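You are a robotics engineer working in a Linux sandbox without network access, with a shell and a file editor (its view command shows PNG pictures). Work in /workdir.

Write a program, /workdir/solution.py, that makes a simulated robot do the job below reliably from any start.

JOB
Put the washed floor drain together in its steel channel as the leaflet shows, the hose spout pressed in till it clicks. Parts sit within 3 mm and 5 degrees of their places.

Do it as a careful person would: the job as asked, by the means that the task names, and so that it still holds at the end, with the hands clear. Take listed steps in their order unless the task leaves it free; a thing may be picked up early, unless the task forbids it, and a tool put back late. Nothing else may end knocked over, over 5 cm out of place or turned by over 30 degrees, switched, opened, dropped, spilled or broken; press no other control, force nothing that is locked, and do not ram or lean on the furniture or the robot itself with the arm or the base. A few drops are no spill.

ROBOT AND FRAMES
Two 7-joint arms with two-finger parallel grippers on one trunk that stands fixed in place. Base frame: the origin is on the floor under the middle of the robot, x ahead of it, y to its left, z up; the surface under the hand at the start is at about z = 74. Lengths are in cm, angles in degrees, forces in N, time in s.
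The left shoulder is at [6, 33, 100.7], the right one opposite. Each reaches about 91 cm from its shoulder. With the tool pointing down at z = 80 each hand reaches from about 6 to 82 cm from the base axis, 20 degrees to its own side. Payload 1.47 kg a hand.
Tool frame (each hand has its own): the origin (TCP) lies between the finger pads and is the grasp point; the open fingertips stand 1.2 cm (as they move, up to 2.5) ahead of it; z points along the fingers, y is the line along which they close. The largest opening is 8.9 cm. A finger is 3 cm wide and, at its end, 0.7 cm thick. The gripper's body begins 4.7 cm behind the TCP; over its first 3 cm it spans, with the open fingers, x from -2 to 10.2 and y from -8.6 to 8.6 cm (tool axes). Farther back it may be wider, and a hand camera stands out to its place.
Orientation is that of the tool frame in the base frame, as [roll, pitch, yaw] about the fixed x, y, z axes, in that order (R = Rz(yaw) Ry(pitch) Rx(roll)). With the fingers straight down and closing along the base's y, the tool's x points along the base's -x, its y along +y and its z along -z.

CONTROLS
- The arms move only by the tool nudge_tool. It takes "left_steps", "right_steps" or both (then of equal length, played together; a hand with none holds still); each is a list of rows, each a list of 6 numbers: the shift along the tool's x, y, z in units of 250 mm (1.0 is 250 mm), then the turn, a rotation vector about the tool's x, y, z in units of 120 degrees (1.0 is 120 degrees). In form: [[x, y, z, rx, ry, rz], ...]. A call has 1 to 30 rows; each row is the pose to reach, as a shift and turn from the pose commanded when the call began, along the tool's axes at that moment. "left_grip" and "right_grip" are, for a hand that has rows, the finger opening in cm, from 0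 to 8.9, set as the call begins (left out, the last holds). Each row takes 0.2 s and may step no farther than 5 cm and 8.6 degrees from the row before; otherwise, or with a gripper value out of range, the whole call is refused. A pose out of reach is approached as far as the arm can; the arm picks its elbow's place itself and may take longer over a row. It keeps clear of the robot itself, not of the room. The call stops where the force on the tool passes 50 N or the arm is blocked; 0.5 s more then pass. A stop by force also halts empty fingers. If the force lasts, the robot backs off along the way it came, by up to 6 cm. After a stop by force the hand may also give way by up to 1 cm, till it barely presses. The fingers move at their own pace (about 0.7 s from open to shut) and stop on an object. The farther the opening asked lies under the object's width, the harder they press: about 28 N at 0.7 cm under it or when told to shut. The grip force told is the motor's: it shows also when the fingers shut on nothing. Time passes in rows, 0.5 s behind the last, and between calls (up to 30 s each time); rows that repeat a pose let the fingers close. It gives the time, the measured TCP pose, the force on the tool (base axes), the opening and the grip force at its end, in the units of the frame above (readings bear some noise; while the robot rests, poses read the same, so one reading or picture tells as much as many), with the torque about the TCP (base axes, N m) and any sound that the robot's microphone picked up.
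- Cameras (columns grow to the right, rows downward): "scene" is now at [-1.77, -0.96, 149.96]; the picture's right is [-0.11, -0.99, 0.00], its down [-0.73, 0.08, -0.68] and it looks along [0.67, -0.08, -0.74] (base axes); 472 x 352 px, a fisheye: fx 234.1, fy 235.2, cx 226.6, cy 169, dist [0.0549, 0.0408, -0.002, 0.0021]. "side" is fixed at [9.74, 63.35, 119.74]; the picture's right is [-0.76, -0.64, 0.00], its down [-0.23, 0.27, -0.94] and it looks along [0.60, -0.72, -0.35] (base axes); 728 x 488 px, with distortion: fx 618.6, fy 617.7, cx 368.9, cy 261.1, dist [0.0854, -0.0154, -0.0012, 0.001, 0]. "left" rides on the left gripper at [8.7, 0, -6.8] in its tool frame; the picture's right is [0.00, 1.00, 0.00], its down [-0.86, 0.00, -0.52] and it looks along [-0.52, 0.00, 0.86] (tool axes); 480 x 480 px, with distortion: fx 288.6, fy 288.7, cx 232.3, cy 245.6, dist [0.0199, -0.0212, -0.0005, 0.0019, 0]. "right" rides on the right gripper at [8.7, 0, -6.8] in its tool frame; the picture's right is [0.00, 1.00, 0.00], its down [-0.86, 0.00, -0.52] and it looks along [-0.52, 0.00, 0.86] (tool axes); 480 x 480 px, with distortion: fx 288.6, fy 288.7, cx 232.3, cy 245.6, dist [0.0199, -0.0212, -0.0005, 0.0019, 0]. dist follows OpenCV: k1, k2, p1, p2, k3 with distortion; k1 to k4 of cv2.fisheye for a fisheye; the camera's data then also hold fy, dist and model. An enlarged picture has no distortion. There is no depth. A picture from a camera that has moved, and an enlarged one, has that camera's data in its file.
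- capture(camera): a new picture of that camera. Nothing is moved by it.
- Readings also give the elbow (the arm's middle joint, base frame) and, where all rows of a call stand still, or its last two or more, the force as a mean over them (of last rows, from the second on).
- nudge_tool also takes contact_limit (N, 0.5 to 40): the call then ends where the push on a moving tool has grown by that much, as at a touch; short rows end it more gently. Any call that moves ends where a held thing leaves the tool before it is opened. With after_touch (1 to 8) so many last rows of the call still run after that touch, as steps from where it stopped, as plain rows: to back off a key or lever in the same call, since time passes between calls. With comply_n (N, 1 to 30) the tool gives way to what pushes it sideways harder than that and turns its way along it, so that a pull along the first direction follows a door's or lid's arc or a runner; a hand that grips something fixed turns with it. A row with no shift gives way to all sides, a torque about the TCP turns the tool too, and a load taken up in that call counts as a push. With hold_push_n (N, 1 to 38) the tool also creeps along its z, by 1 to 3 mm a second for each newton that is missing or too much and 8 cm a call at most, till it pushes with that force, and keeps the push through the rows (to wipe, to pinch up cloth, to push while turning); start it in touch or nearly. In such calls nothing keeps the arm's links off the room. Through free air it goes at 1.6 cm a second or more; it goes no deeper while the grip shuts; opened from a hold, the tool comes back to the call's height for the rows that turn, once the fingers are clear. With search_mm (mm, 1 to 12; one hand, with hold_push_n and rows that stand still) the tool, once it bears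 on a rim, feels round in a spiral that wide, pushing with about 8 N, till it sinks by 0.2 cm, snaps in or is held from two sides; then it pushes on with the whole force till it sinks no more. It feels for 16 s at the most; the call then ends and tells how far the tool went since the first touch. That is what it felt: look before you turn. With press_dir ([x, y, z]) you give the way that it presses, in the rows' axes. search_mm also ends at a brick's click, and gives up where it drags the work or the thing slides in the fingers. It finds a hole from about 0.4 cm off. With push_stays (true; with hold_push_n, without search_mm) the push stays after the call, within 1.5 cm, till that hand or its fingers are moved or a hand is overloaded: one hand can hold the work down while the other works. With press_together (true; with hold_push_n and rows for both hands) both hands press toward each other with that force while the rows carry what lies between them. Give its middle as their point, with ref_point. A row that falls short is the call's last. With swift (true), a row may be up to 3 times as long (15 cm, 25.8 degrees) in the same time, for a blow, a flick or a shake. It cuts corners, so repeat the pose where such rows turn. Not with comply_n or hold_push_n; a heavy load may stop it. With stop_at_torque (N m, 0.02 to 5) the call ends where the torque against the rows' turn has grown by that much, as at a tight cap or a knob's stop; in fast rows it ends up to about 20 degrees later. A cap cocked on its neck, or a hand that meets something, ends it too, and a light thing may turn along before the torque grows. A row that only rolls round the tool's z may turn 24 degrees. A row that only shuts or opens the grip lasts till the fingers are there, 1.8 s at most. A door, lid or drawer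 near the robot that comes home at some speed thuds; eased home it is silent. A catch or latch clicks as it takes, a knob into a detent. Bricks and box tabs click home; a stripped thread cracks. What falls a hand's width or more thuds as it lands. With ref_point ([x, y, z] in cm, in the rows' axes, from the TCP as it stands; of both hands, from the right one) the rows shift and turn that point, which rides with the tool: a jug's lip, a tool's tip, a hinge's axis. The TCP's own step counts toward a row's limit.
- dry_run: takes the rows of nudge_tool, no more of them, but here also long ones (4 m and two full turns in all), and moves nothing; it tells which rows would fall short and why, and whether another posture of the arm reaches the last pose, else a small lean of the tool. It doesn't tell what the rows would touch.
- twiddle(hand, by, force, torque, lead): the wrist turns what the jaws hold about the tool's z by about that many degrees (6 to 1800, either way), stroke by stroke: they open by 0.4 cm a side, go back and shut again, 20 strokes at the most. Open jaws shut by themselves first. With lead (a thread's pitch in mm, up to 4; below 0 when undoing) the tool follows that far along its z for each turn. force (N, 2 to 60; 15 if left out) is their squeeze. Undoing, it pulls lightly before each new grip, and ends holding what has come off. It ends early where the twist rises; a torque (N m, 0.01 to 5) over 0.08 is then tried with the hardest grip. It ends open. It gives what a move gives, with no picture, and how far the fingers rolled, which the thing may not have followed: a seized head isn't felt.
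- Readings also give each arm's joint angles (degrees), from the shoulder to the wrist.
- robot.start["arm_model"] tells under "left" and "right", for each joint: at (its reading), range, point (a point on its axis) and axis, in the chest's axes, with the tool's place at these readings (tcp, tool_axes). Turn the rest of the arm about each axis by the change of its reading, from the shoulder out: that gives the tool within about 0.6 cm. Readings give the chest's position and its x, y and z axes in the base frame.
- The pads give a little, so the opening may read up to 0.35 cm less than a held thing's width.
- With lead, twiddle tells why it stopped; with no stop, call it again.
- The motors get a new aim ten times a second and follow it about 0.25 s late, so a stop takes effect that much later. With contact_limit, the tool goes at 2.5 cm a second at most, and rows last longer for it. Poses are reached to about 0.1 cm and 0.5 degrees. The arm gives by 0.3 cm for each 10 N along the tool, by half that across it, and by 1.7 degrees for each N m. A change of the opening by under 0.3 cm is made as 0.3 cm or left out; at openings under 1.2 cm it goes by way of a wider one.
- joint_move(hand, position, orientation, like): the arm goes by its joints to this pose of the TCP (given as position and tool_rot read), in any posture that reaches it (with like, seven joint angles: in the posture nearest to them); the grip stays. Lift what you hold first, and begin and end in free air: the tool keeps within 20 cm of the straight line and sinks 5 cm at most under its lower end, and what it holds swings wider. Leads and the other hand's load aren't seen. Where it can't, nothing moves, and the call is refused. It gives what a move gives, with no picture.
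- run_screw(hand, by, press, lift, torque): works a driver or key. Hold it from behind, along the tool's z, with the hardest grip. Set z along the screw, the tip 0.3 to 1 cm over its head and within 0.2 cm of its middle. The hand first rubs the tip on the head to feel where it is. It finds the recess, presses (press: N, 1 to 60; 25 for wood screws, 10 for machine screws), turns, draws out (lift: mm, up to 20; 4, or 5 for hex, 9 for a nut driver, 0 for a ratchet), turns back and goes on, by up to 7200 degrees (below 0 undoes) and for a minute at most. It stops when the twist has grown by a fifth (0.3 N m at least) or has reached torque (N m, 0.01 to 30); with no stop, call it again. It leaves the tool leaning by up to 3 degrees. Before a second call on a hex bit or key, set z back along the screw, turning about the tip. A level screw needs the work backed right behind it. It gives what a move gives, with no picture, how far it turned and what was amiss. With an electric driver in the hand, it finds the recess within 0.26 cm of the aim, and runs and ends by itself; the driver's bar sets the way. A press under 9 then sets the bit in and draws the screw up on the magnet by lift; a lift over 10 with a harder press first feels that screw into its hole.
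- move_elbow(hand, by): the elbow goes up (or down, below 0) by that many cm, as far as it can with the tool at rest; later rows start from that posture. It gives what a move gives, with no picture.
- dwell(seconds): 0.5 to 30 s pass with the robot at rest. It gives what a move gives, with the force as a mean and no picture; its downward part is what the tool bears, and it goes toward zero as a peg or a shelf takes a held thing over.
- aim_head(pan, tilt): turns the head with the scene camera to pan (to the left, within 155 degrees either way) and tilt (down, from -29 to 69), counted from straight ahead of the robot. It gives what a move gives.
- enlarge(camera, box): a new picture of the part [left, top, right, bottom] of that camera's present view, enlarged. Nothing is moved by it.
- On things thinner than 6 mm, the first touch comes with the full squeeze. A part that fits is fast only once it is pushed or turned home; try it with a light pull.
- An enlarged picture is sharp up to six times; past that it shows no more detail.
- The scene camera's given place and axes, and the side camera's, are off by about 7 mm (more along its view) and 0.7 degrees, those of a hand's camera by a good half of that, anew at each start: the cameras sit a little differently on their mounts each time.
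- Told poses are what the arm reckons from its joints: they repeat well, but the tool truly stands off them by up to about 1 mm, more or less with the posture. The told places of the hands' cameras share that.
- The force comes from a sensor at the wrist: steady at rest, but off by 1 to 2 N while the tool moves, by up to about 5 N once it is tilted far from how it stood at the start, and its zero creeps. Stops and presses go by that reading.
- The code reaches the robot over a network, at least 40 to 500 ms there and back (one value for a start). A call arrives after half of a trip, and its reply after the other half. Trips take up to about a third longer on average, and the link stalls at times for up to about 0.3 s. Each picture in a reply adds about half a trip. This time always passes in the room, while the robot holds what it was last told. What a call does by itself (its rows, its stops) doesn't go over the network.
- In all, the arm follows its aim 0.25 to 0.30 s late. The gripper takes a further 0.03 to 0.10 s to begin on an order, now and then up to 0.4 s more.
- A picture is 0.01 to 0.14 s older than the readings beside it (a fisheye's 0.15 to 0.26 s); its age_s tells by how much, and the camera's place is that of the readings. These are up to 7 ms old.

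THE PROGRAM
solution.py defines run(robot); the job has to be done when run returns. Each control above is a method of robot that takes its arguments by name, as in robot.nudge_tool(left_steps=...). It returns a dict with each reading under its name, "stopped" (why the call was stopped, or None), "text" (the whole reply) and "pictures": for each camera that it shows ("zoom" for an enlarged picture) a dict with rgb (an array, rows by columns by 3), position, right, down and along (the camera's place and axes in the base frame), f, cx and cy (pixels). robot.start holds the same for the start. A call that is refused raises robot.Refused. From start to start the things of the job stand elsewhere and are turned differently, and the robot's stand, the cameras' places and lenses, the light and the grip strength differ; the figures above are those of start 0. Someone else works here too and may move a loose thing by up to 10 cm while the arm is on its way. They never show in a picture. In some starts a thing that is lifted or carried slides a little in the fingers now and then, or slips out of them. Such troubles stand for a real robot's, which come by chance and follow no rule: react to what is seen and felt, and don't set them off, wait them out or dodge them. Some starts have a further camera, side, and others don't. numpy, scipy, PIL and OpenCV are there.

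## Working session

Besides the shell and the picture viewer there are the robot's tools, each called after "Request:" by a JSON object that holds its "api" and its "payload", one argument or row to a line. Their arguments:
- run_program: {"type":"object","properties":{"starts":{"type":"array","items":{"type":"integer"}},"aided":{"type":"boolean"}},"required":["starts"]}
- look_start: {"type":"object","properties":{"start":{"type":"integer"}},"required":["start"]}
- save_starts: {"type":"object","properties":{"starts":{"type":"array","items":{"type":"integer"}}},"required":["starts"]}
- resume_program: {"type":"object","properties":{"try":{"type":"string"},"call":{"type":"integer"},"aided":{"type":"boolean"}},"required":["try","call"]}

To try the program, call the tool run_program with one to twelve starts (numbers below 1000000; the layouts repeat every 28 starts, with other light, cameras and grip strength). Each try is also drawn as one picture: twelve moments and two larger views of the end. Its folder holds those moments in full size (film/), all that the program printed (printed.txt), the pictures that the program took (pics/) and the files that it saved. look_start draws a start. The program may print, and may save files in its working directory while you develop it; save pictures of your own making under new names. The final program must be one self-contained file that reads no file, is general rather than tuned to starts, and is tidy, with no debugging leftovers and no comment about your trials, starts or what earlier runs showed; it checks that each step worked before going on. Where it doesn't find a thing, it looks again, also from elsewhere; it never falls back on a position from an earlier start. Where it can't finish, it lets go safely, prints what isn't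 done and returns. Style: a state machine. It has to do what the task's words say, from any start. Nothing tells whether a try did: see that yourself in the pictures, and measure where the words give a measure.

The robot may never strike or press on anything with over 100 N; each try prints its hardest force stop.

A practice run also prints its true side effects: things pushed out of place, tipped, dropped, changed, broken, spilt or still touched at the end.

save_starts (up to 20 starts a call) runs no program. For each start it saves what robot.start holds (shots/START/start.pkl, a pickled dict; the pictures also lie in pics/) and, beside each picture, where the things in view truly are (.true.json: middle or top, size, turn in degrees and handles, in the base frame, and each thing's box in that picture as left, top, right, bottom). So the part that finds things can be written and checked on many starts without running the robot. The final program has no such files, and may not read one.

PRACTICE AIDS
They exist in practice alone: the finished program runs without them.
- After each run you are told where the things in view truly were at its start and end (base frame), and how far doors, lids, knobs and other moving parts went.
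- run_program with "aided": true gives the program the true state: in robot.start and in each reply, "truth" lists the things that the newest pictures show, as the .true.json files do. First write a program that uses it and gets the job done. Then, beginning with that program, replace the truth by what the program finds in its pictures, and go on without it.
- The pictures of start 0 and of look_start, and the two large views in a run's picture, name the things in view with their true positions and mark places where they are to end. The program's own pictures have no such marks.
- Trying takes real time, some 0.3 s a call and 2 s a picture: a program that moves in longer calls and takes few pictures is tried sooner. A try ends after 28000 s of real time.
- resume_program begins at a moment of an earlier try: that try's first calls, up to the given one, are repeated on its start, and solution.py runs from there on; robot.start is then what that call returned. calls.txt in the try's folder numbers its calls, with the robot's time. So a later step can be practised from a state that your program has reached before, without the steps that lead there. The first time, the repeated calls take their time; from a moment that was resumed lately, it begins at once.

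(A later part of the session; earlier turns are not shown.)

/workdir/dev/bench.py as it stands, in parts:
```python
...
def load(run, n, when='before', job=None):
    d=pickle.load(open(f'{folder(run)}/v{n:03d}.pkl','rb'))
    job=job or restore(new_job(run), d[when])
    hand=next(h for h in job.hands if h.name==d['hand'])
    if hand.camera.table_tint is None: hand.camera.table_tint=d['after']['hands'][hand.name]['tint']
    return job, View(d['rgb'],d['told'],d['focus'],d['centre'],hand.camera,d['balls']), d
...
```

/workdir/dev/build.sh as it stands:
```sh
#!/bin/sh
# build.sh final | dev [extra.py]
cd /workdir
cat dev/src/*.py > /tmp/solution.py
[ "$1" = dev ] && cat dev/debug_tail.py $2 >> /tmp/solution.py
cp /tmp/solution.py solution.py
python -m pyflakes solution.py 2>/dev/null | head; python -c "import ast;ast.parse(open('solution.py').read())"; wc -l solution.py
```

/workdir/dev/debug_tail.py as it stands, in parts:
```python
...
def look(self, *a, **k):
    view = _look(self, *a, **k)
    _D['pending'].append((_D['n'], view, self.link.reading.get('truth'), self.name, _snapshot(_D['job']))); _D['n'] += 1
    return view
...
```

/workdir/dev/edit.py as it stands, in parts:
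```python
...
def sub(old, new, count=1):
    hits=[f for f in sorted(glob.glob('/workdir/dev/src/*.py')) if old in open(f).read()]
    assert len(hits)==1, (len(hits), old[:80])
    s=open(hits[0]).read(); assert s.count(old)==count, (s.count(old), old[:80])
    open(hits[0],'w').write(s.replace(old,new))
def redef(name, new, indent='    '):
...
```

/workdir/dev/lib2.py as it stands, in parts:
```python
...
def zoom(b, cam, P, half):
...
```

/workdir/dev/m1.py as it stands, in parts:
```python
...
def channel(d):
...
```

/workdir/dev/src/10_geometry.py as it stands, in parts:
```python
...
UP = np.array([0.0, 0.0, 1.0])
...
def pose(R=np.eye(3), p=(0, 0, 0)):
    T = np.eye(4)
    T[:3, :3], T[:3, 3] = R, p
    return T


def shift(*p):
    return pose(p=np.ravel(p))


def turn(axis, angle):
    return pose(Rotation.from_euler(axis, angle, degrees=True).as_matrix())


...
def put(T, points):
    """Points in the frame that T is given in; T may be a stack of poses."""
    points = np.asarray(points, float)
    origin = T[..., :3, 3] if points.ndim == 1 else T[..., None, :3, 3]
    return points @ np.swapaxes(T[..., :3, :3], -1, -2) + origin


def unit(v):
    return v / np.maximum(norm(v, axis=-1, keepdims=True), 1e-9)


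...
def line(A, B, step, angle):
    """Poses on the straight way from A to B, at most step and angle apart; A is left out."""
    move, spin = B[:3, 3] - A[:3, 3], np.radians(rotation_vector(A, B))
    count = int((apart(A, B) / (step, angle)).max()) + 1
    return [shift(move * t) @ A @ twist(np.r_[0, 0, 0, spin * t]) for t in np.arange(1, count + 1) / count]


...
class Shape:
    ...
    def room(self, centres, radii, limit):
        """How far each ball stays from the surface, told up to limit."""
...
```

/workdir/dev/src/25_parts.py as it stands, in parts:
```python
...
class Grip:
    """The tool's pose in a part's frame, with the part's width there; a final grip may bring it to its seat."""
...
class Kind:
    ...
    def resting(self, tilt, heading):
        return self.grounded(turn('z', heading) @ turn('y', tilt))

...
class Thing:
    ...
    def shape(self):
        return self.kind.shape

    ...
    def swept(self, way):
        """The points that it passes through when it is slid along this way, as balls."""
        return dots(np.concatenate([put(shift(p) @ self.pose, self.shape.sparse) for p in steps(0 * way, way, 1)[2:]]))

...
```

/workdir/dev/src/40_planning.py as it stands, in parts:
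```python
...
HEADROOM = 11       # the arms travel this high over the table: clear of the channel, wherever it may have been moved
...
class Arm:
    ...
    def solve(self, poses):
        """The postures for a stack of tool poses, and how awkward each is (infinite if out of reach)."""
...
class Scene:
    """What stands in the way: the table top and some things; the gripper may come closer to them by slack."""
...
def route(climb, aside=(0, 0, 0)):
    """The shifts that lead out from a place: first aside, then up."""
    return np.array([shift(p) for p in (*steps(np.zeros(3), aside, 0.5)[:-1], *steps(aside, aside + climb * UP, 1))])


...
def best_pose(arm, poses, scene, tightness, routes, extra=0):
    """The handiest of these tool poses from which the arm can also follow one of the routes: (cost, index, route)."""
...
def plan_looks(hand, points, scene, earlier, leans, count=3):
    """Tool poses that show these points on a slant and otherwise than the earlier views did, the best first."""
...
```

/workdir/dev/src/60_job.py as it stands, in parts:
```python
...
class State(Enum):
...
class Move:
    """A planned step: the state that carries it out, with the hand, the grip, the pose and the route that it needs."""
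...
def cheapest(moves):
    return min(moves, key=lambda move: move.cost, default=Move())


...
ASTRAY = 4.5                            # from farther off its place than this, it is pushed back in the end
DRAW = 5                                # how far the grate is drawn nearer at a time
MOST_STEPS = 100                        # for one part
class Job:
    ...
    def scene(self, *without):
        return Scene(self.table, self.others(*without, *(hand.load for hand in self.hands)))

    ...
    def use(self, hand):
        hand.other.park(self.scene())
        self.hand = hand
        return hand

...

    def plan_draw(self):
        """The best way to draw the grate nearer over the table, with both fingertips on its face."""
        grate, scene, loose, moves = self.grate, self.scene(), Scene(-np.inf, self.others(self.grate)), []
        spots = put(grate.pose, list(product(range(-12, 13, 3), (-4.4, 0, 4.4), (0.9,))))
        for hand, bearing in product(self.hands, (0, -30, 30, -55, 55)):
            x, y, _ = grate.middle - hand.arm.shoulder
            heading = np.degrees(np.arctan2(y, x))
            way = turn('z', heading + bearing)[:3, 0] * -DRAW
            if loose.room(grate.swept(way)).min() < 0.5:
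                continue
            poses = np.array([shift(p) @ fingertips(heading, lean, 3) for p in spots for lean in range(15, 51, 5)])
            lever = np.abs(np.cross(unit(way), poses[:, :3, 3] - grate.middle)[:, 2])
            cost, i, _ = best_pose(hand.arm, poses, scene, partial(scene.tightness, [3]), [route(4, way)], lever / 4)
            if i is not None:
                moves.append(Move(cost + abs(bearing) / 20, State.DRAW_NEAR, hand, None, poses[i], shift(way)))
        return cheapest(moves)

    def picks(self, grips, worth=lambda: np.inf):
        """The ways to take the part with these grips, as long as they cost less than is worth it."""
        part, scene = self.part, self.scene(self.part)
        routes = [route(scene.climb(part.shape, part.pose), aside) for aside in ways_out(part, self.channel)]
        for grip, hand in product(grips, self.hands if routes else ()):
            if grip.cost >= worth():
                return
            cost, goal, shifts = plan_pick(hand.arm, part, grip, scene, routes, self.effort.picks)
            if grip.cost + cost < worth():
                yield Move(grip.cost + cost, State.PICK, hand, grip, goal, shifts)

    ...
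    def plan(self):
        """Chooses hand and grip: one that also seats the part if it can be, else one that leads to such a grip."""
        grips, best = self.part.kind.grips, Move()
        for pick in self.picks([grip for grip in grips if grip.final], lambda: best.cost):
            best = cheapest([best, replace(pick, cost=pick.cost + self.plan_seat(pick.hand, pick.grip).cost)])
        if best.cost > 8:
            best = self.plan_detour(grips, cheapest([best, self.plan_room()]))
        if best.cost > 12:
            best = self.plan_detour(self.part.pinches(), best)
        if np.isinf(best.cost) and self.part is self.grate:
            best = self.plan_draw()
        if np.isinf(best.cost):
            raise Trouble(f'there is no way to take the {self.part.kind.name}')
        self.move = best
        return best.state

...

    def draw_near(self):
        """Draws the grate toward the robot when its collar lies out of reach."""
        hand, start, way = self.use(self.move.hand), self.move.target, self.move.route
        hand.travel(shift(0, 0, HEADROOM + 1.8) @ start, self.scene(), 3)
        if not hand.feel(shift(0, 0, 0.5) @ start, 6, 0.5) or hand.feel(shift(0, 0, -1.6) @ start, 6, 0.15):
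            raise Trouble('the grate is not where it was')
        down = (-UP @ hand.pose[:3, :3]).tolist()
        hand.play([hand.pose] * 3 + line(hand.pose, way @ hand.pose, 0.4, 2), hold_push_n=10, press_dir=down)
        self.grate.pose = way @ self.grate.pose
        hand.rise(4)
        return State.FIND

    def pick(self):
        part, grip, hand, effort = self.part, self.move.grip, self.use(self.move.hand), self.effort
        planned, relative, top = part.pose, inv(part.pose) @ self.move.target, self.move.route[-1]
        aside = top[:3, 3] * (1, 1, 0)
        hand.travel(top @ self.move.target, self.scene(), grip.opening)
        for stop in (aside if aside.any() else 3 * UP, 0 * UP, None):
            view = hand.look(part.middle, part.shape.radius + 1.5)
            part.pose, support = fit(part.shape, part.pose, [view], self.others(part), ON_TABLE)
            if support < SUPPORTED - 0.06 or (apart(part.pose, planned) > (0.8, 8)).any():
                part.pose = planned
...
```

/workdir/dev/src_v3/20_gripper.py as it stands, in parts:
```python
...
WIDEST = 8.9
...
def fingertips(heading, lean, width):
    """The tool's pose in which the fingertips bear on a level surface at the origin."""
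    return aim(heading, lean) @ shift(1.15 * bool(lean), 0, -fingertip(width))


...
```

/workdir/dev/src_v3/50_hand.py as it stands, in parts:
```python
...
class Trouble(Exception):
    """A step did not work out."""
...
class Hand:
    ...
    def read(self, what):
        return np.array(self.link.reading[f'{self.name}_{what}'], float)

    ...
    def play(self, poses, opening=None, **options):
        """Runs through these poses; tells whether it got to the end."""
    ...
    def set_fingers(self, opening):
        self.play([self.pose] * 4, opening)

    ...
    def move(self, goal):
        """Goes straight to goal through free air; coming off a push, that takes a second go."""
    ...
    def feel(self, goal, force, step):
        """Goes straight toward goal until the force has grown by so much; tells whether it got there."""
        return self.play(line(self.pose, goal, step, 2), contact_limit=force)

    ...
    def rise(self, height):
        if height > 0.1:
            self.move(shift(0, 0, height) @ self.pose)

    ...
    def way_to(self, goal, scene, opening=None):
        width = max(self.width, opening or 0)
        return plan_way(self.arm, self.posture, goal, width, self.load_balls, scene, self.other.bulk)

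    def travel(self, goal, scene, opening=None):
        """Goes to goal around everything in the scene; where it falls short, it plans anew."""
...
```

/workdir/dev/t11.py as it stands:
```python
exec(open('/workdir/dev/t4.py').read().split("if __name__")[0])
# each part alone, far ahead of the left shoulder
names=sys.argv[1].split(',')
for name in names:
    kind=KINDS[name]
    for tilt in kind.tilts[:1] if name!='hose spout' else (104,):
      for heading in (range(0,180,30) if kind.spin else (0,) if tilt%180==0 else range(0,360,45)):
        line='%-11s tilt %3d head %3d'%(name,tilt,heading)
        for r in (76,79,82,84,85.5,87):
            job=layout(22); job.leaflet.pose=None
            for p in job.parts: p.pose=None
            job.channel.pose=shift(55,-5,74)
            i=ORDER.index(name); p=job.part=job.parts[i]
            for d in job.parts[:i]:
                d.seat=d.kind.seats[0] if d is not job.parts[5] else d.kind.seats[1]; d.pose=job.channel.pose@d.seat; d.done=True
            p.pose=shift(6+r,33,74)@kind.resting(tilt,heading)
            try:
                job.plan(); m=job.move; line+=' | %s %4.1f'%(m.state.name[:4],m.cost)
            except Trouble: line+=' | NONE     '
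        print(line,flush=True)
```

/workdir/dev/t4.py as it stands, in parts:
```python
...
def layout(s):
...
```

```bash
cd /workdir && for s in 22 24; do echo == $s; head -4 runs/036_start$s/printed.txt; awk '$4=="enlarge"||$4=="aim_head"{print $1,$2,$4}' runs/036_start$s/calls.txt | head -20 | tr '\n' ';'; echo; python - <<EOF
import json,glob,numpy as np
for f in sorted(glob.glob('runs/036_start$s/pics/*zoom.json'))[:16]:
    d=json.load(open(f)); print(f[-14:],np.round(d['position'],1),np.round(d['along'],2),np.round(d['right'],2),round(d['f']))
EOF
done; cat dev/debug_tail.py; cat dev/resume.py; cat dev/edit.py
```

```text
== 22
CALIBRATE: the right hand finds no place to look from
The seal sits within 0.5 mm and 0.2 degrees of its place.
The odour trap sits within 1.0 mm and 0.2 degrees of its place.
The dip tube sits within 0.5 mm and 0.1 degrees of its place.
5 9.9 aim_head;6 10.1 enlarge;11 18.2 enlarge;19 30.9 enlarge;21 38.1 enlarge;26 49.8 aim_head;27 50.0 enlarge;29 54.5 enlarge;33 62.0 enlarge;35 68.8 enlarge;38 75.6 enlarge;41 83.7 enlarge;43 89.1 enlarge;46 95.2 enlarge;52 112.4 enlarge;55 119.8 enlarge;57 122.9 enlarge;62 136.8 enlarge;65 143.5 enlarge;72 185.7 enlarge;
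/007_zoom.json [ -1.4   0.  150.5] [ 0.72  0.   -0.69] [ 0. -1.  0.] 365
/013_zoom.json [ 51.8  20.  122.7] [ 0.19 -0.   -0.98] [-0. -1.  0.] 284
/023_zoom.json [ 51.8 -20.  122.8] [ 0.19  0.   -0.98] [-0. -1. -0.] 284
/026_zoom.json [ 45.1   8.4 113.8] [ 0.23  0.06 -0.97] [ 0.26 -0.97  0.  ] 375
/034_zoom.json [ -1.6   1.8 150.5] [ 0.7   0.15 -0.69] [ 0.21 -0.98  0.  ] 365
/037_zoom.json [ 59.  -37.4 121.4] [ 0.08  0.01 -1.  ] [ 0.17 -0.98  0.  ] 284
/042_zoom.json [ 59.   37.4 121.4] [ 0.08 -0.01 -1.  ] [-0.18 -0.98 -0.  ] 284
/045_zoom.json [ 56.5  24.9 110.6] [ 0.07 -0.23 -0.97] [-0.96 -0.26 -0.01] 372
/049_zoom.json [ 47.1   1.5 110.5] [ 0.45  0.26 -0.86] [-0.5   0.87  0.  ] 406
/053_zoom.json [ 71.4   6.5 112.9] [-0.35  0.09 -0.93] [-0.26 -0.97  0.  ] 406
/056_zoom.json [ 68.7  23.3 110.7] [-0.25 -0.45 -0.86] [ 0.87 -0.5   0.01] 408
/060_zoom.json [ 52.8  -4.5 110.5] [ 0.12  0.2  -0.97] [ 0.87 -0.5  -0.  ] 369
/068_zoom.json [ 56.7  -6.  110.6] [ 0.06  0.23 -0.97] [ 0.97 -0.26  0.  ] 371
/073_zoom.json [ 44.8   9.4 110.6] [ 0.52  0.   -0.85] [0. 1. 0.] 407
/075_zoom.json [ 44.8   9.4 110.5] [ 0.52 -0.   -0.85] [-0.01  1.   -0.  ] 406
/082_zoom.json [ 60.9  -6.4 110.6] [ 0.    0.51 -0.86] [-1. -0. -0.] 406
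== 24
CALIBRATE: the right hand finds no place to look from
The seal sits within 0.6 mm and 0.7 degrees of its place.
SEAT: the odour trap has slipped out of the fingers
PICK: the odour trap has slipped out of the fingers
5 9.8 aim_head;6 10.0 enlarge;11 18.8 enlarge;19 32.2 enlarge;21 39.2 enlarge;25 50.3 aim_head;26 50.5 enlarge;28 55.3 enlarge;32 63.3 enlarge;34 70.0 enlarge;37 77.2 enlarge;41 89.8 enlarge;44 96.3 enlarge;46 101.5 enlarge;53 118.3 enlarge;56 126.5 enlarge;60 136.5 enlarge;63 144.8 enlarge;67 153.2 enlarge;74 196.5 enlarge;
/007_zoom.json [ -1.4  -0.  150.5] [ 0.72 -0.   -0.7 ] [-0. -1.  0.] 365
/013_zoom.json [ 51.8  20.1 122.9] [ 0.19 -0.01 -0.98] [-0.   -1.    0.01] 284
/024_zoom.json [ 51.9 -20.  122.8] [ 0.19  0.   -0.98] [-0. -1. -0.] 284
/027_zoom.json [ 48.3   4.9 113.3] [ 0.24  0.06 -0.97] [ 0.25 -0.97  0.  ] 374
/034_zoom.json [ -1.6   1.8 150.5] [ 0.7   0.15 -0.7 ] [ 0.21 -0.98  0.  ] 365
/036_zoom.json [ 59.  -37.6 121.5] [ 0.08  0.02 -1.  ] [ 0.18 -0.98 -0.  ] 284
/042_zoom.json [ 58.9  37.5 121.6] [ 0.08 -0.02 -1.  ] [-0.17 -0.99  0.  ] 284
/045_zoom.json [ 55.2  19.7 114. ] [ 0.12 -0.21 -0.97] [-0.87 -0.5  -0.  ] 373
/049_zoom.json [ 49.   -4.4 114. ] [ 0.45  0.26 -0.86] [-0.5   0.87  0.  ] 410
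/055_zoom.json [ 64.1  21.9 114.1] [-0.   -0.52 -0.86] [ 1. -0. -0.] 411
/059_zoom.json [ 66.3   4.9 118.8] [-0.35 -0.09 -0.93] [ 0.26 -0.97 -0.  ] 373
/062_zoom.json [ 42.4  -1.4 110.6] [ 0.39  0.11 -0.91] [ 0.25 -0.97 -0.  ] 374
/071_zoom.json [ 55.1 -10.9 114. ] [ 0.12  0.21 -0.97] [ 0.87 -0.5   0.  ] 371
/075_zoom.json [ 46.6   4.3 114.1] [ 0.51 -0.   -0.86] [ 0.  1. -0.] 411
/080_zoom.json [ 66.3   5.  118.9] [-0.35 -0.09 -0.93] [ 0.26 -0.97  0.  ] 373
/084_zoom.json [ 59.6 -12.5 114.1] [ 0.14  0.49 -0.86] [-0.97  0.26 -0.01] 411


# ======== dev only
import pickle, time, os, traceback
np.set_printoptions(precision=2, suppress=True, linewidth=170)
_N = {'floor drain leaflet': 'leaflet', 'drain channel': 'channel', 'drain seal': 'seal', 'drain grate': 'grate'}
MAX_TROUBLES, MAX_REAL = 6, 2600
_D = dict(h='left', pending=[], n=0, job=None, log=open('log.txt', 'w'), t0=time.time(), state='', fits=[])
def _log(*a):
    print(*a, file=_D['log'], flush=True)
def _snapshot(job):
    return dict(things=[(t.kind.name, t.pose, t.seat, t.done) for t in (job.leaflet, job.channel, *job.parts)], table=job.table,
                part=job.parts.index(job.part) if job.part else None, hand=job.hand.name, calibrated=job.calibrated,
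                hands={h.name: dict(mount=h.camera.mount, tint=h.camera.table_tint, bias=h.bias, load=bool(h.load), asked=h.asked,
                                    grip=h.grip and (h.grip.pose, h.grip.width, h.grip.final, h.grip.cost), pose=h.pose, q=h.posture) for h in job.hands})
def _restore(job, snap):
    for t, (_, t.pose, t.seat, t.done) in zip((job.leaflet, job.channel, *job.parts), snap['things']): pass
    job.table, job.calibrated, job.rounds = snap['table'], snap['calibrated'], 1
    job.part = None if snap['part'] is None else job.parts[snap['part']]
    for h in job.hands:
        d = snap['hands'][h.name]
        h.camera.mount, h.camera.table_tint, h.bias, h.asked = d['mount'], d['tint'], d['bias'], d['asked']
        h.load, h.grip = job.part if d['load'] else None, d['grip'] and Grip(*d['grip'])
        if h.name == snap['hand']: job.hand = h
def _flush():
    job = _D['job']
    for n, view, truth, hand, before in _D['pending']:
        img = view.rgb.copy(); text = ''
        for t in job.others():
            try:
                for u, v in view.outline(t.shape, t.pose, job.others(t))[1]:
                    img[int(v + .5), int(u + .5)] = (255, 0, 0) if t is job.part else (0, 255, 255)
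            except Exception:
                pass
            near = [x for x in truth or [] if _N.get(x['name'], x['name']) == t.kind.name]
            if near and (t is job.part or t is job.channel or _D['state'] == 'take_stock'):
                x = min(near, key=lambda x: norm(t.middle - x['centre']))
                c = put(t.pose, t.shape.cloud)
                text += ' | %s e%s tilt %.0f/%d' % (t.kind.name[-6:], t.middle - x['centre'], angle_between(t.pose[:3, 2], UP), x['tilt'])
        cv2.putText(img, '%d %s %s' % (n, _D['state'], hand), (4, 16), 0, 0.55, (255, 0, 255), 2)
        cv2.imwrite('v%03d.jpg' % n, img[..., ::-1], [1, 92])
        pickle.dump(dict(rgb=view.rgb, told=view.told, focus=view.focus, centre=view.centre, balls=view.balls, hand=hand, truth=truth,
                         state=_D['state'], before=before, after=_snapshot(job)), open('v%03d.pkl' % n, 'wb'))
        _log('    v%d' % n, ' '.join(_D['fits'][-14:]), text)
        _D['fits'] = []
    _D['pending'] = []
_fit, _judge, _look, _call, _best = fit, judge, Hand.look, Link.call, best_fit
def best_fit(*a, **k):
    was = _D.get("judging"); _D["judging"] = True
    r = _best(*a, **k)
    _D["judging"] = was; _D["fits"].append("%.2f" % r[1])
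    return r
def fit(*a, **k):
    r = _fit(*a, **k)
    if not _D.get('judging'): _D['fits'].append('%.2f' % r[1])
    return r
def judge(*a, **k):
    _D['judging'] = True
    r = _judge(*a, **k)
    _D['judging'] = False
    _D['fits'].append('J%.2f' % r)
    return r
def look(self, *a, **k):
    view = _look(self, *a, **k)
    _D['pending'].append((_D['n'], view, self.link.reading.get('truth'), self.name, _snapshot(_D['job']))); _D['n'] += 1
    return view
Hand.look = look
def call(self, control, **k):
    if control != 'enlarge': _flush()
    r = _call(self, control, **k)
    _D['calls'] = _D.get('calls', 0) + 1
    if control != 'enlarge':
        h = _D['h'] = k.get('hand') or ('left' if 'left_steps' in k else 'right' if 'right_steps' in k else _D['h'])
        heard = [l for l in r['text'].split('\n') if 'heard' in l]
        _log('  c%d %s %s n%d%s t%.0f' % (_D['calls'], control[:5], h[0], len(k.get(h + '_steps', [])), ' L%g' % k['contact_limit'] if 'contact_limit' in k else '', r['clock']),
             np.array(r[h + '_position']), 'F', np.round(r[h + '_contact_force'], 1), 'w', r[h + '_width'], r[h + '_grip_force'], 'q', np.round(r[h + '_joint angles']).astype(int), (r['stopped'] or '').replace('the force on the tool changed by as much as was asked', 'TOUCH').replace('stopped in ', '')[:90], *heard)
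    return r
Link.call = call
def _wrap(name):
    inner = getattr(Job, name)
    def outer(self):
        _D['job'], _D['state'] = self, name
        _D['same'] = _D.get('same', 0) + 1 if name in ('find', 'take_stock', 'survey', 'search') else 0
        if time.time() - _D['t0'] > MAX_REAL or _D["same"] > 24: raise SystemError('dev abort')
        _log('%s %s real %.0f call %d' % (name.upper(), self.part.kind.name if self.part else '', time.time() - _D['t0'], _D.get('calls', 0)))
        pickle.dump(_snapshot(self), open('s%03d_%s.pkl' % (_D.get('calls', 0), name), 'wb'))
        try:
            r = inner(self)
            if name in ('plan', 'inspect') and self.move.grip:
                m = self.move; _log('  ->', m.state.name, m.hand.name, 'cost %.2f' % m.cost, 'grip', m.grip.pose[:3, 3], 'lean %.0f' % angle_between(m.grip.pose[:3, 2], -UP), 'w', m.grip.width)
            if name == 'calibrate':
                _log('  table', self.table, [(h.name, h.camera.mount[:3, 3], rotation_vector(np.eye(4), h.camera.mount), h.bias) for h in self.hands])
            return r
        except Trouble as e:
            _log('  TROUBLE', e); _D['troubles'] = _D.get('troubles', 0) + 1
            if _D['troubles'] > MAX_TROUBLES: raise SystemError('dev abort: ' + str(e))
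            raise
        finally:
            _flush()
    setattr(Job, name, outer)
for _s in State:
    if _s is not State.END: _wrap(_s.name.lower())
def run(robot):
    state = State.PREPARE
    if 'RESUME' in globals():
        import base64, zlib
        start, snap, name, _D['calls'] = pickle.loads(zlib.decompress(base64.b64decode(RESUME)))
        class Proxy:
            def __getattr__(self, k): return start if k == 'start' else getattr(robot, k)
        job = Job(Proxy()); job.link.reading.update(robot.start); _restore(job, snap); state = State[name.upper()]
    else:
        job, start = Job(robot), dict(robot.start)
    pickle.dump(start, open('start.pkl', 'wb'))
    try:
        _D['job'] = job
        if 'HOOK' in globals(): HOOK(job, state)
        else: job.run(state)
    except Exception:
        print(traceback.format_exc()[-(60 if 'dev abort' in traceback.format_exc() else 900):])
    print('real %.0f s, calls %d, pictures %d' % (time.time() - _D['t0'], _D.get('calls', 0), _D['n']))
# resume.py RUN CALL STATE [hook.py] -> builds solution.py that continues from that snapshot (state: find/plan/inspect/check/press/next_part)
import sys, pickle, zlib, base64, glob, os, numpy as np
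run=glob.glob(f'/workdir/runs/{sys.argv[1]}*')[0]; call=int(sys.argv[2]); name=sys.argv[3]
start=pickle.load(open(run+'/start.pkl','rb'))
start['pictures']={k:dict(v,rgb=v['rgb']*0) for k,v in start['pictures'].items() if k in('left','right')}
snap=pickle.load(open(sorted(f for f in glob.glob(f'{run}/s*_{name}.pkl') if int(os.path.basename(f)[1:4])<=call)[-1],'rb'))
open('/tmp/res.py','w').write('RESUME = %r\n'%base64.b64encode(zlib.compress(pickle.dumps((start,snap,name,call)))).decode()+(open(sys.argv[4]).read() if len(sys.argv)>4 else ''))
os.system('/workdir/dev/build.sh dev /tmp/res.py'); print(run)
import glob
def sub(old, new, count=1):
    hits=[f for f in sorted(glob.glob('/workdir/dev/src/*.py')) if old in open(f).read()]
    assert len(hits)==1, (len(hits), old[:80])
    s=open(hits[0]).read(); assert s.count(old)==count, (s.count(old), old[:80])
    open(hits[0],'w').write(s.replace(old,new))
def redef(name, new, indent='    '):
    import re
    for f in sorted(glob.glob('/workdir/dev/src/*.py')):
        s=open(f).read()
        m=list(re.finditer(r'^%sdef %s\(.*?(?=^\n*(?:%s)?\S(?<![ ]))'%(indent,name,indent) ,s,re.S|re.M))
        lines=s.split('\n'); at=[i for i,l in enumerate(lines) if l.startswith(f'{indent}def {name}(')]
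        if len(at)==1:
            i=at[0]; j=i+1
            while j<len(lines) and (not lines[j].strip() or lines[j].startswith(indent+' ')): j+=1
            while not lines[j-1].strip(): j-=1
            open(f,'w').write('\n'.join(lines[:i]+(new.strip('\n').split('\n') if new.strip() else [])+lines[j:])); return
        assert not at, name
    raise KeyError(name)
```

```bash
cd /workdir && cat > dev/t12.py <<'EOF'
exec(open('/workdir/dev/t4.py').read().split("if __name__")[0])
job=layout(22)
for p in job.parts: p.pose=None
def place(h,T):
    q=h.arm.solve(T[None])[0][0]
    job.link.reading.update({h.name+'_position':T[:3,3],h.name+'_tool_rot':Rotation.from_matrix(T[:3,:3]).as_euler('xyz',degrees=True),h.name+'_joint angles':q})
for h in job.hands: place(h,h.home)
h=job.hands[1]
d=json.load(open('runs/036_start22/pics/026_zoom.json'))
cam=pose(np.array([d['right'],d['down'],d['along']]).T,d['position']); cam[:3,:3]=Rotation.from_matrix(cam[:3,:3]).as_matrix()
T=cam@inv(h.lens_pose); place(h,T); print(T[:3,3],h.posture)
for lx in (None,88,92,96,100):
    job.leaflet.pose=None if lx is None else shift(lx,6,74)@job.leaflet.kind.resting(-63,0)
    goals=plan_looks(h,job.channel.top,job.scene(),[NS(eye=cam[:3,3],T=cam)],(0,10))
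    print(lx,[(g[:3,3].round(0),h.arm.solve(g[None])[0][0].round(0),h.way_to(g,job.scene()) is not None) for g in goals])
EOF
python dev/t12.py; sed -n 19,27p runs/036_start22/calls.txt;  sed -n 19,27p runs/036_start24/calls.txt
```

```text
[ 43.8    7.98 102.87] [ 53.09  -4.44   0.   125.62 -54.14  32.72  78.12]
None [(array([ 59.,   4., 105.]), array([ 35.,  40.,   0.,  46.,  -0.,  94., 140.]), True), (array([ 57.,   4., 105.]), array([ 36.,  36.,   0.,  53.,  -0.,  91., 156.]), True), (array([ 55.,   1., 112.]), array([ 35.,  30.,   0.,  51.,  -0.,  99., 155.]), True)]
88 [(array([ 59.,   4., 105.]), array([ 35.,  40.,   0.,  46.,  -0.,  94., 140.]), True), (array([ 57.,   4., 105.]), array([ 36.,  36.,   0.,  53.,  -0.,  91., 156.]), True), (array([ 55.,   1., 112.]), array([ 35.,  30.,   0.,  51.,  -0.,  99., 155.]), True)]
92 [(array([ 59.,   4., 105.]), array([ 35.,  40.,   0.,  46.,  -0.,  94., 140.]), True), (array([ 57.,   4., 105.]), array([ 36.,  36.,   0.,  53.,  -0.,  91., 156.]), True), (array([ 55.,   1., 112.]), array([ 35.,  30.,   0.,  51.,  -0.,  99., 155.]), True)]
96 [(array([ 59.,   4., 105.]), array([ 35.,  40.,   0.,  46.,  -0.,  94., 140.]), True), (array([ 57.,   4., 105.]), array([ 36.,  36.,   0.,  53.,  -0.,  91., 156.]), True), (array([ 55.,   1., 112.]), array([ 35.,  30.,   0.,  51.,  -0.,  99., 155.]), True)]
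100 [(array([ 59.,   4., 105.]), array([ 35.,  40.,   0.,  46.,  -0.,  94., 140.]), True), (array([ 57.,   4., 105.]), array([ 36.,  36.,   0.,  53.,  -0.,  91., 156.]), True), (array([ 55.,   1., 112.]), array([ 35.,  30.,   0.,  51.,  -0.,  99., 155.]), True)]
19 30.9 s enlarge
20 37.9 s nudge_tool
21 38.1 s enlarge
22 43.1 s nudge_tool
23 44.1 s move_elbow
24 47.4 s nudge_tool
25 48.5 s move_elbow
26 49.8 s aim_head
27 50.0 s enlarge
19 32.2 s enlarge
20 38.9 s nudge_tool
21 39.2 s enlarge
22 44.4 s nudge_tool
23 47.7 s nudge_tool
24 48.9 s move_elbow
25 50.3 s aim_head
26 50.5 s enlarge
27 55.0 s nudge_tool
```

```bash
cd /workdir && cat > /tmp/e.py <<'EOF'
exec(open('/workdir/dev/edit.py').read())
redef('look_at', '''
    def look_at(self, points, scene, earlier=(), margin=2, leans=()):
        """Goes to where these points show well, at one of these leans if it can, and takes a picture of them."""
        middle = points.mean(0)
        for choice in filter(len, (leans, range(-30, 61, 15))):
            for goal in plan_looks(self, points, scene, earlier, choice):
                if self.way_to(goal, scene) is not None:
                    self.travel(goal, scene)
                    return self.look(middle, norm(points - middle, axis=1).max() + margin)
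        raise Trouble(f'the {self.name} hand finds no place to look from')
''')
redef('plan_draw', '''
    def plan_draw(self):
        """The best way to draw the part nearer over the table: the grate under both fingertips, others between them."""
        part, scene, moves = self.part, self.scene(self.part), []
        if part is self.grate:
            opening, spots = 3, put(part.pose, list(product(range(-12, 13, 3), (-4.4, 0, 4.4), (0.9,))))
        else:
            opening, spots = WIDEST, [(*part.middle[:2], self.table + 0.4)]

        def tightness(poses):
            return scene.tightness((opening, 3), poses) + Scene(-np.inf, [part]).tightness([opening], poses[:1])

        for hand, bearing in product(self.hands, (0, -30, 30, -55, 55)):
            x, y, _ = part.middle - hand.arm.shoulder
            heading = np.degrees(np.arctan2(y, x))
            way = turn('z', heading + bearing)[:3, 0] * -DRAW
            if Scene(-np.inf, scene.things).room(part.swept(way)).min() < 0.5:
                continue
            poses = np.array([shift(p) @ fingertips(heading + swing, lean, 3)
                              for p, swing, lean in product(spots, (0, -25, 25, -50, 50), range(15, 51, 5))])
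            lever = np.abs(np.cross(unit(way), poses[:, :3, 3] - part.middle)[:, 2])
            cost, i, _ = best_pose(hand.arm, poses, scene, tightness, [np.vstack([route(6), route(4, way)])], lever / 4)
            if i is not None:
                grip = Grip(inv(part.pose) @ poses[i], opening)
                moves.append(Move(cost + abs(bearing) / 20, State.DRAW_NEAR, hand, grip, poses[i], shift(way)))
        return cheapest(moves)
''')
redef('draw_near', '''
    def draw_near(self):
        """Draws a part toward the robot when it lies too far off to be taken."""
        part, hand, start, way = self.part, self.use(self.move.hand), self.move.target, self.move.route
        opening = self.move.grip.width
        hand.travel(shift(0, 0, HEADROOM + 1.8) @ start, self.scene(), opening)
        if not hand.feel(shift(0, 0, 0.5 * (part is self.grate)) @ start, 6, 0.4):
            raise Trouble('the fingers met something')
        if part is not self.grate:
            hand.set_fingers(2 * part.shape.half[0] - 1)
            hand.feel(way @ hand.pose, 8, 0.4)
            hand.set_fingers(opening)
        elif hand.feel(shift(0, 0, -1.6) @ start, 6, 0.15):
            raise Trouble('the grate is not where it was')
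        else:
            down = (-UP @ hand.pose[:3, :3]).tolist()
            hand.play([hand.pose] * 3 + line(hand.pose, way @ hand.pose, 0.4, 2), hold_push_n=10, press_dir=down)
        part.pose = way @ part.pose
        hand.rise(4)
        return State.FIND
''')
sub("""        if np.isinf(best.cost) and self.part is self.grate:
            best = self.plan_draw()""","""        if np.isinf(best.cost) and self.part.middle[2] < self.table + 4:
            best = self.plan_draw()""")
sub("DRAW = 5                                # how far the grate is drawn nearer at a time","DRAW = 5                                # how far a part is drawn nearer at a time")
EOF
python /tmp/e.py && cat > /tmp/p.py <<'EOF'
s=open('/workdir/dev/t11.py').read().replace("(76,79,82,84,85.5,87)","(82,84,85.5,86.5,87.5,89)")
open('/workdir/dev/t11.py','w').write(s)
EOF
python /tmp/p.py; (python dev/t11.py "seal,odour trap,dip tube,hair basket,hair comb" > /tmp/a.txt &  python dev/t11.py "hose spout,grate" > /tmp/b.txt; wait); cat /tmp/a.txt /tmp/b.txt
```

```text
seal        tilt   0 head   0 | PICK  3.3 | PICK  5.0 | DRAW  3.9 | NONE      | NONE      | NONE     
odour trap  tilt   0 head   0 | PICK  2.7 | PICK  4.1 | PICK  5.2 | PICK  7.1 | PICK 12.1 | NONE     
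dip tube    tilt   0 head   0 | PICK  2.5 | PICK  3.7 | PICK  4.3 | PICK  5.7 | PICK  6.7 | NONE     
hair basket tilt   0 head   0 | PICK  2.8 | PICK  4.0 | PICK  4.7 | PICK  6.4 | PICK  7.6 | NONE     
hair comb   tilt   0 head   0 | DRAW  3.4 | NONE      | NONE      | NONE      | NONE      | NONE     
hair comb   tilt   0 head  30 | PICK  5.4 | PICK  6.2 | PICK  7.4 | PICK  8.4 | NONE      | NONE     
hair comb   tilt   0 head  60 | PICK  3.2 | PICK  4.4 | PICK  5.6 | PICK  6.7 | PICK  7.6 | NONE     
hair comb   tilt   0 head  90 | PICK  2.4 | PICK  3.6 | PICK  4.1 | PICK  5.7 | PICK  6.0 | NONE     
hair comb   tilt   0 head 120 | PICK  3.2 | PICK  4.4 | PICK  5.6 | PICK  6.7 | PICK  7.6 | NONE     
hair comb   tilt   0 head 150 | PICK  5.4 | PICK  6.2 | PICK  7.4 | PICK  8.4 | NONE      | NONE     
hose spout  tilt 104 head   0 | PICK  6.2 | PICK  6.8 | PICK  7.1 | PICK 11.3 | PICK  9.4 | PICK  9.5
hose spout  tilt 104 head  45 | PICK  6.7 | PICK  8.1 | PICK 10.2 | PICK 12.4 | PICK 12.8 | NONE     
hose spout  tilt 104 head  90 | PICK 10.8 | PICK 11.5 | PICK 11.5 | PICK 12.3 | NONE      | NONE     
hose spout  tilt 104 head 135 | PICK  7.2 | PICK 12.0 | PICK 13.4 | PICK 21.0 | NONE      | NONE     
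hose spout  tilt 104 head 180 | PICK 14.3 | PICK 15.0 | PICK 15.5 | NONE      | NONE      | NONE     
hose spout  tilt 104 head 225 | PICK  7.2 | PICK 11.7 | PICK 13.1 | PICK 21.1 | NONE      | NONE     
hose spout  tilt 104 head 270 | PICK 10.2 | PICK 11.1 | PICK 11.2 | PICK 11.9 | NONE      | NONE     
hose spout  tilt 104 head 315 | PICK  6.7 | PICK  8.1 | PICK 10.2 | PICK 12.2 | PICK 12.4 | NONE     
grate       tilt   0 head   0 | PICK  2.6 | PICK  4.1 | PICK  5.3 | PICK  6.1 | DRAW  1.6 | DRAW  1.6
grate       tilt   0 head  30 | PICK  3.3 | PICK  5.1 | PICK  6.6 | PICK  7.4 | DRAW  1.8 | DRAW  1.9
grate       tilt   0 head  60 | PICK  2.8 | PICK  4.3 | PICK  5.6 | PICK  6.4 | DRAW  2.3 | DRAW  2.7
grate       tilt   0 head  90 | PICK  2.5 | PICK  4.0 | PICK  5.1 | PICK  5.9 | DRAW  2.6 | DRAW  3.1
grate       tilt   0 head 120 | PICK  2.6 | PICK  4.0 | PICK  5.1 | PICK  5.9 | DRAW  2.3 | DRAW  2.7
grate       tilt   0 head 150 | PICK  2.6 | PICK  4.0 | PICK  5.1 | PICK  5.9 | DRAW  1.8 | DRAW  1.9
```

```bash
cd /workdir && cat > /tmp/e.py <<'EOF'
exec(open('/workdir/dev/edit.py').read())
redef('plan_draw', '''
    def plan_draw(self):
        """The best way to draw the part nearer over the table: the grate under both fingertips, others between them."""
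        def tightness(poses):
            return scene.tightness((opening, 3), poses) + Scene(-np.inf, [part]).tightness([opening], poses[:1])

        part, scene, moves = self.part, self.scene(self.part), []
        opening = 3 if part is self.grate else WIDEST
        for hand, bearing, length in product(self.hands, (0, -30, 30, -55, 55), DRAWS):
            x, y, _ = part.middle - hand.arm.shoulder
            heading = np.degrees(np.arctan2(y, x))
            way = turn('z', heading + bearing)[:3, 0] * -length
            if Scene(-np.inf, scene.things).room(part.swept(way)).min() < 0.5:
                continue
            if part is self.grate:
                spots = put(part.pose, list(product(range(-12, 13, 3), (-4.4, 0, 4.4), (0.9,))))
            else:
                spots = [(*part.middle[:2] - 0.7 * unit(np.array([x, y])), self.table + 0.4)]
            poses = np.array([shift(p) @ fingertips(heading + swing, lean, 3)
                              for p, swing, lean in product(spots, (0, -25, 25, -50, 50), range(15, 51, 5))])
            lever = np.abs(np.cross(unit(way), poses[:, :3, 3] - part.middle)[:, 2])
            cost, i, _ = best_pose(hand.arm, poses, scene, tightness, [np.vstack([route(6), route(4, way)])], lever / 4)
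            if i is not None:
                grip = Grip(inv(part.pose) @ poses[i], opening)
                moves.append(Move(cost + abs(bearing) / 20 - length, State.DRAW_NEAR, hand, grip, poses[i], shift(way)))
        return cheapest(moves)
''')
sub("DRAW = 5                                # how far a part is drawn nearer at a time","DRAWS = (5, 3)                          # how far a part may be drawn nearer at a time")
EOF
python /tmp/e.py; sed -i 's/(82,84,85.5,86.5,87.5,89)/(82,84,85.5,86.5,87,87.5,88)/' dev/t11.py; (python dev/t11.py "seal,hair comb" > /tmp/a.txt &  python dev/t4.py 19 > /tmp/b.txt; wait); cat /tmp/a.txt /tmp/b.txt
```

```text
seal        tilt   0 head   0 | PICK  3.3 | PICK  5.0 | DRAW -1.7 | DRAW  0.2 | NONE      | NONE      | NONE     
hair comb   tilt   0 head   0 | DRAW -2.6 | DRAW -2.1 | DRAW -0.9 | DRAW  0.3 | NONE      | NONE      | NONE     
hair comb   tilt   0 head  30 | PICK  5.4 | PICK  6.2 | PICK  7.4 | PICK  8.4 | NONE      | NONE      | NONE     
hair comb   tilt   0 head  60 | PICK  3.2 | PICK  4.4 | PICK  5.6 | PICK  6.7 | PICK  7.0 | PICK  7.6 | NONE     
hair comb   tilt   0 head  90 | PICK  2.4 | PICK  3.6 | PICK  4.1 | PICK  5.7 | PICK  5.8 | PICK  6.0 | PICK 13.3
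hair comb   tilt   0 head 120 | PICK  3.2 | PICK  4.4 | PICK  5.6 | PICK  6.7 | PICK  7.0 | PICK  7.6 | NONE     
hair comb   tilt   0 head 150 | PICK  5.4 | PICK  6.2 | PICK  7.4 | PICK  8.4 | NONE      | NONE      | NONE     
{'leaflet': 0, 'channel': 0, 'seal': 263, 'odour trap': 1385, 'dip tube': 1076, 'hair basket': 843, 'hair comb': 3511, 'grate': 1208, 'hose spout': 191}
19 | seal l 0.3 l40 w8.9 t2.1 PUT_DOWN 4s | trap l 1.6 l15 w5.4 t4.5  5s | tube l 1.0 l15 w5.2 t4.0  2s | sket l 1.2 l15 w5.4 t0.7  3s | comb r 1.6 l8 w1.4 t0.8  1s | comb r 0.2 l0 w1.4 t0.7  0s | rate r 4.5 l38 w4.0 t1.6  2s | pout r 6.5 l1 w4.2 t1.9 HAND_OVER 3s
```

```bash
cd /workdir && cat > dev/t10.py <<'EOF'
exec(open('/workdir/dev/t4.py').read().split("if __name__")[0])
job=layout(19); h=job.hands[0]
for r in (86.4,87,87.5):
  for lean in (38,40,42,44,46,48,50,54):
    T=shift(6+r-0.7,33,74.4)@fingertips(0,lean,3)
    P=np.array([T,shift(-2,0,0)@T,shift(-3,0,0)@T,shift(-3,0,4)@T,shift(-5,0,0)@T,shift(0,0,12.8)@T]); q,c=h.arm.solve(P)
    print(r,lean,[(int(x[3]),int(x[5]),int(x[4])) for x in q],np.isfinite(c).astype(int))
print(pickle.load(open('/workdir/shots/19/start.pkl','rb'))['arm_model']['left']['range'])
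EOF
python dev/t10.py
```

```text
86.4 38 [(35, 25, 0), (53, 16, 0), (59, 13, 0), (62, 16, 0), (69, 9, 0), (41, 34, 0)] [0 1 1 1 0 1]
86.4 40 [(41, 20, 0), (56, 12, 0), (62, 10, 0), (65, 12, 0), (71, 5, 0), (47, 28, 0)] [1 1 0 1 0 1]
86.4 42 [(45, 15, 0), (59, 8, 0), (64, 6, 0), (67, 8, 0), (69, 5, -30), (52, 23, 0)] [1 0 0 0 0 1]
86.4 44 [(49, 10, 0), (61, 4, 0), (64, 4, -26), (69, 5, 0), (75, 1, -179), (56, 19, 0)] [0 0 0 0 0 1]
86.4 46 [(51, 6, 0), (58, 5, -32), (68, 1, -178), (66, 5, -33), (76, 5, -179), (59, 15, 0)] [0 0 0 0 0 1]
86.4 48 [(53, 3, -8), (64, 2, -179), (69, 4, -179), (72, 2, -179), (77, 8, -179), (61, 11, 0)] [0 0 0 0 0 0]
86.4 50 [(55, 0, -99), (66, 5, -179), (70, 7, -179), (74, 5, -179), (78, 11, -179), (64, 7, 0)] [0 0 0 0 0 0]
86.4 54 [(57, 7, -179), (67, 12, -179), (22, 20, 0), (75, 12, -179), (42, 11, 0), (60, 6, -38)] [0 0 0 0 0 0]
87 38 [(22, 31, 0), (49, 18, 0), (56, 15, 0), (59, 18, 0), (67, 10, 0), (33, 37, 0)] [0 1 1 1 0 0]
87 40 [(33, 23, 0), (53, 14, 0), (59, 11, 0), (62, 14, 0), (69, 6, 0), (42, 31, 0)] [0 1 0 1 0 1]
87 42 [(39, 18, 0), (56, 10, 0), (61, 7, 0), (64, 10, 0), (71, 3, -5), (47, 25, 0)] [1 0 0 0 0 1]
87 44 [(44, 13, 0), (58, 6, 0), (63, 3, 0), (66, 6, 0), (72, 0, -155), (52, 21, 0)] [1 0 0 0 0 1]
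87 46 [(47, 9, 0), (59, 3, -20), (59, 5, -37), (66, 4, -27), (74, 4, -179), (55, 16, 0)] [0 0 0 0 0 1]
87 48 [(49, 5, 0), (61, 0, -173), (66, 3, -179), (70, 0, -177), (75, 7, -179), (58, 12, 0)] [0 0 0 0 0 1]
87 50 [(46, 5, -30), (63, 4, -179), (68, 6, -179), (71, 4, -179), (76, 10, -179), (60, 8, 0)] [0 0 0 0 0 0]
87 54 [(54, 5, -179), (65, 10, -179), (69, 13, -179), (73, 11, -179), (34, 15, 0), (59, 6, -34)] [0 0 0 0 0 0]
87.5 38 [(22, 31, 0), (45, 20, 0), (53, 17, 0), (56, 19, 0), (64, 11, 0), (22, 42, 0)] [0 1 1 1 0 0]
87.5 40 [(22, 28, 0), (49, 16, 0), (56, 12, 0), (59, 15, 0), (66, 7, 0), (35, 34, 0)] [0 1 1 1 0 0]
87.5 42 [(32, 21, 0), (52, 11, 0), (58, 9, 0), (61, 11, 0), (68, 4, 0), (43, 28, 0)] [0 0 0 0 0 1]
87.5 44 [(38, 15, 0), (55, 7, 0), (61, 5, 0), (64, 7, 0), (65, 5, -35), (48, 23, 0)] [1 0 0 0 0 1]
87.5 46 [(42, 11, 0), (57, 4, 0), (58, 5, -31), (66, 3, -1), (72, 3, -179), (52, 18, 0)] [0 0 0 0 0 1]
87.5 48 [(45, 7, 0), (53, 5, -34), (64, 2, -179), (61, 5, -37), (73, 6, -179), (55, 14, 0)] [0 0 0 0 0 1]
87.5 50 [(47, 3, -6), (60, 2, -179), (65, 5, -179), (69, 3, -179), (74, 9, -179), (58, 10, 0)] [0 0 0 0 0 0]
87.5 54 [(50, 3, -179), (62, 9, -179), (67, 12, -179), (71, 10, -179), (22, 20, 0), (58, 6, -28)] [0 0 0 0 0 0]
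[[-175.0, 175.0], [-116.0, 118.0], [-175.0, 175.0], [-3.0, 181.0], [-175.0, 175.0], [-95.0, 178.0], [-175.0, 175.0]]
```

```bash
cd /workdir && cat > /tmp/e.py <<'EOF'
exec(open('/workdir/dev/edit.py').read())
redef('plan_draw', '''
    def plan_draw(self):
        """The best way to draw the part nearer over the table: the grate under both fingertips, others between them."""
        def tightness(poses):
            return scene.tightness((opening, 3), poses) + Scene(-np.inf, [part]).tightness([opening], poses[:1])

        part, scene, moves = self.part, self.scene(self.part), []
        opening = 3 if part is self.grate else WIDEST
        for hand, bearing in product(self.hands, (0, -30, 30, -55, 55)):
            x, y, _ = part.middle - hand.arm.shoulder
            heading = np.degrees(np.arctan2(y, x))
            way = turn('z', heading + bearing)[:3, 0] * -DRAW
            if Scene(-np.inf, scene.things).room(part.swept(way)).min() < 0.5:
                continue
            if part is self.grate:
                spots = put(part.pose, list(product(range(-12, 13, 3), (-4.4, 0, 4.4), (0.9,))))
            else:
                spots = [(*(part.middle + 0.7 * unit(way))[:2], self.table + 0.4)]
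            poses = np.array([shift(p) @ fingertips(heading + swing, lean, 3)
                              for p, swing, lean in product(spots, (0, -25, 25, -50, 50), range(14, 48, 3))])
            lever = np.abs(np.cross(unit(way), poses[:, :3, 3] - part.middle)[:, 2])
            cost, i, _ = best_pose(hand.arm, poses, scene, tightness, [np.vstack([route(4, way), route(6)])], lever / 4)
            if i is not None:
                grip = Grip(inv(part.pose) @ poses[i], opening)
                moves.append(Move(cost + abs(bearing) / 20, State.DRAW_NEAR, hand, grip, poses[i], shift(way)))
        return cheapest(moves)
''')
sub("DRAWS = (5, 3)                          # how far a part may be drawn nearer at a time","DRAW = 6                                # how far a part is drawn nearer at a time")
EOF
python /tmp/e.py; (python dev/t11.py "seal,hair comb" > /tmp/a.txt &  python dev/t4.py 19 > /tmp/b.txt; wait); cat /tmp/a.txt /tmp/b.txt; dev/build.sh dev
```

```text
seal        tilt   0 head   0 | PICK  3.3 | PICK  5.0 | DRAW  1.6 | DRAW  2.2 | DRAW  2.4 | DRAW  3.0 | DRAW  5.0
hair comb   tilt   0 head   0 | DRAW  0.8 | DRAW  1.3 | DRAW  1.8 | DRAW  2.3 | DRAW  2.5 | DRAW  3.0 | DRAW  5.3
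hair comb   tilt   0 head  30 | PICK  5.4 | PICK  6.2 | PICK  7.4 | PICK  8.4 | NONE      | NONE      | NONE     
hair comb   tilt   0 head  60 | PICK  3.2 | PICK  4.4 | PICK  5.6 | PICK  6.7 | PICK  7.0 | PICK  7.6 | DRAW  5.0
hair comb   tilt   0 head  90 | PICK  2.4 | PICK  3.6 | PICK  4.1 | PICK  5.7 | PICK  5.8 | PICK  6.0 | PICK 13.3
hair comb   tilt   0 head 120 | PICK  3.2 | PICK  4.4 | PICK  5.6 | PICK  6.7 | PICK  7.0 | PICK  7.6 | DRAW  5.0
hair comb   tilt   0 head 150 | PICK  5.4 | PICK  6.2 | PICK  7.4 | PICK  8.4 | NONE      | NONE      | NONE     
{'leaflet': 0, 'channel': 0, 'seal': 263, 'odour trap': 1385, 'dip tube': 1076, 'hair basket': 843, 'hair comb': 3511, 'grate': 1208, 'hose spout': 191}
19 | seal l 2.6 l41 w8.9 t2.1 PUT_DOWN 4s | trap l 1.6 l15 w5.4 t4.5  5s | tube l 1.0 l15 w5.2 t4.0  2s | sket l 1.2 l15 w5.4 t0.7  3s | comb r 1.6 l8 w1.4 t0.8  1s | comb r 0.2 l0 w1.4 t0.7  0s | rate r 4.5 l38 w4.0 t1.6  2s | pout r 6.5 l1 w4.2 t1.9 HAND_OVER 3s
2241 solution.py
```

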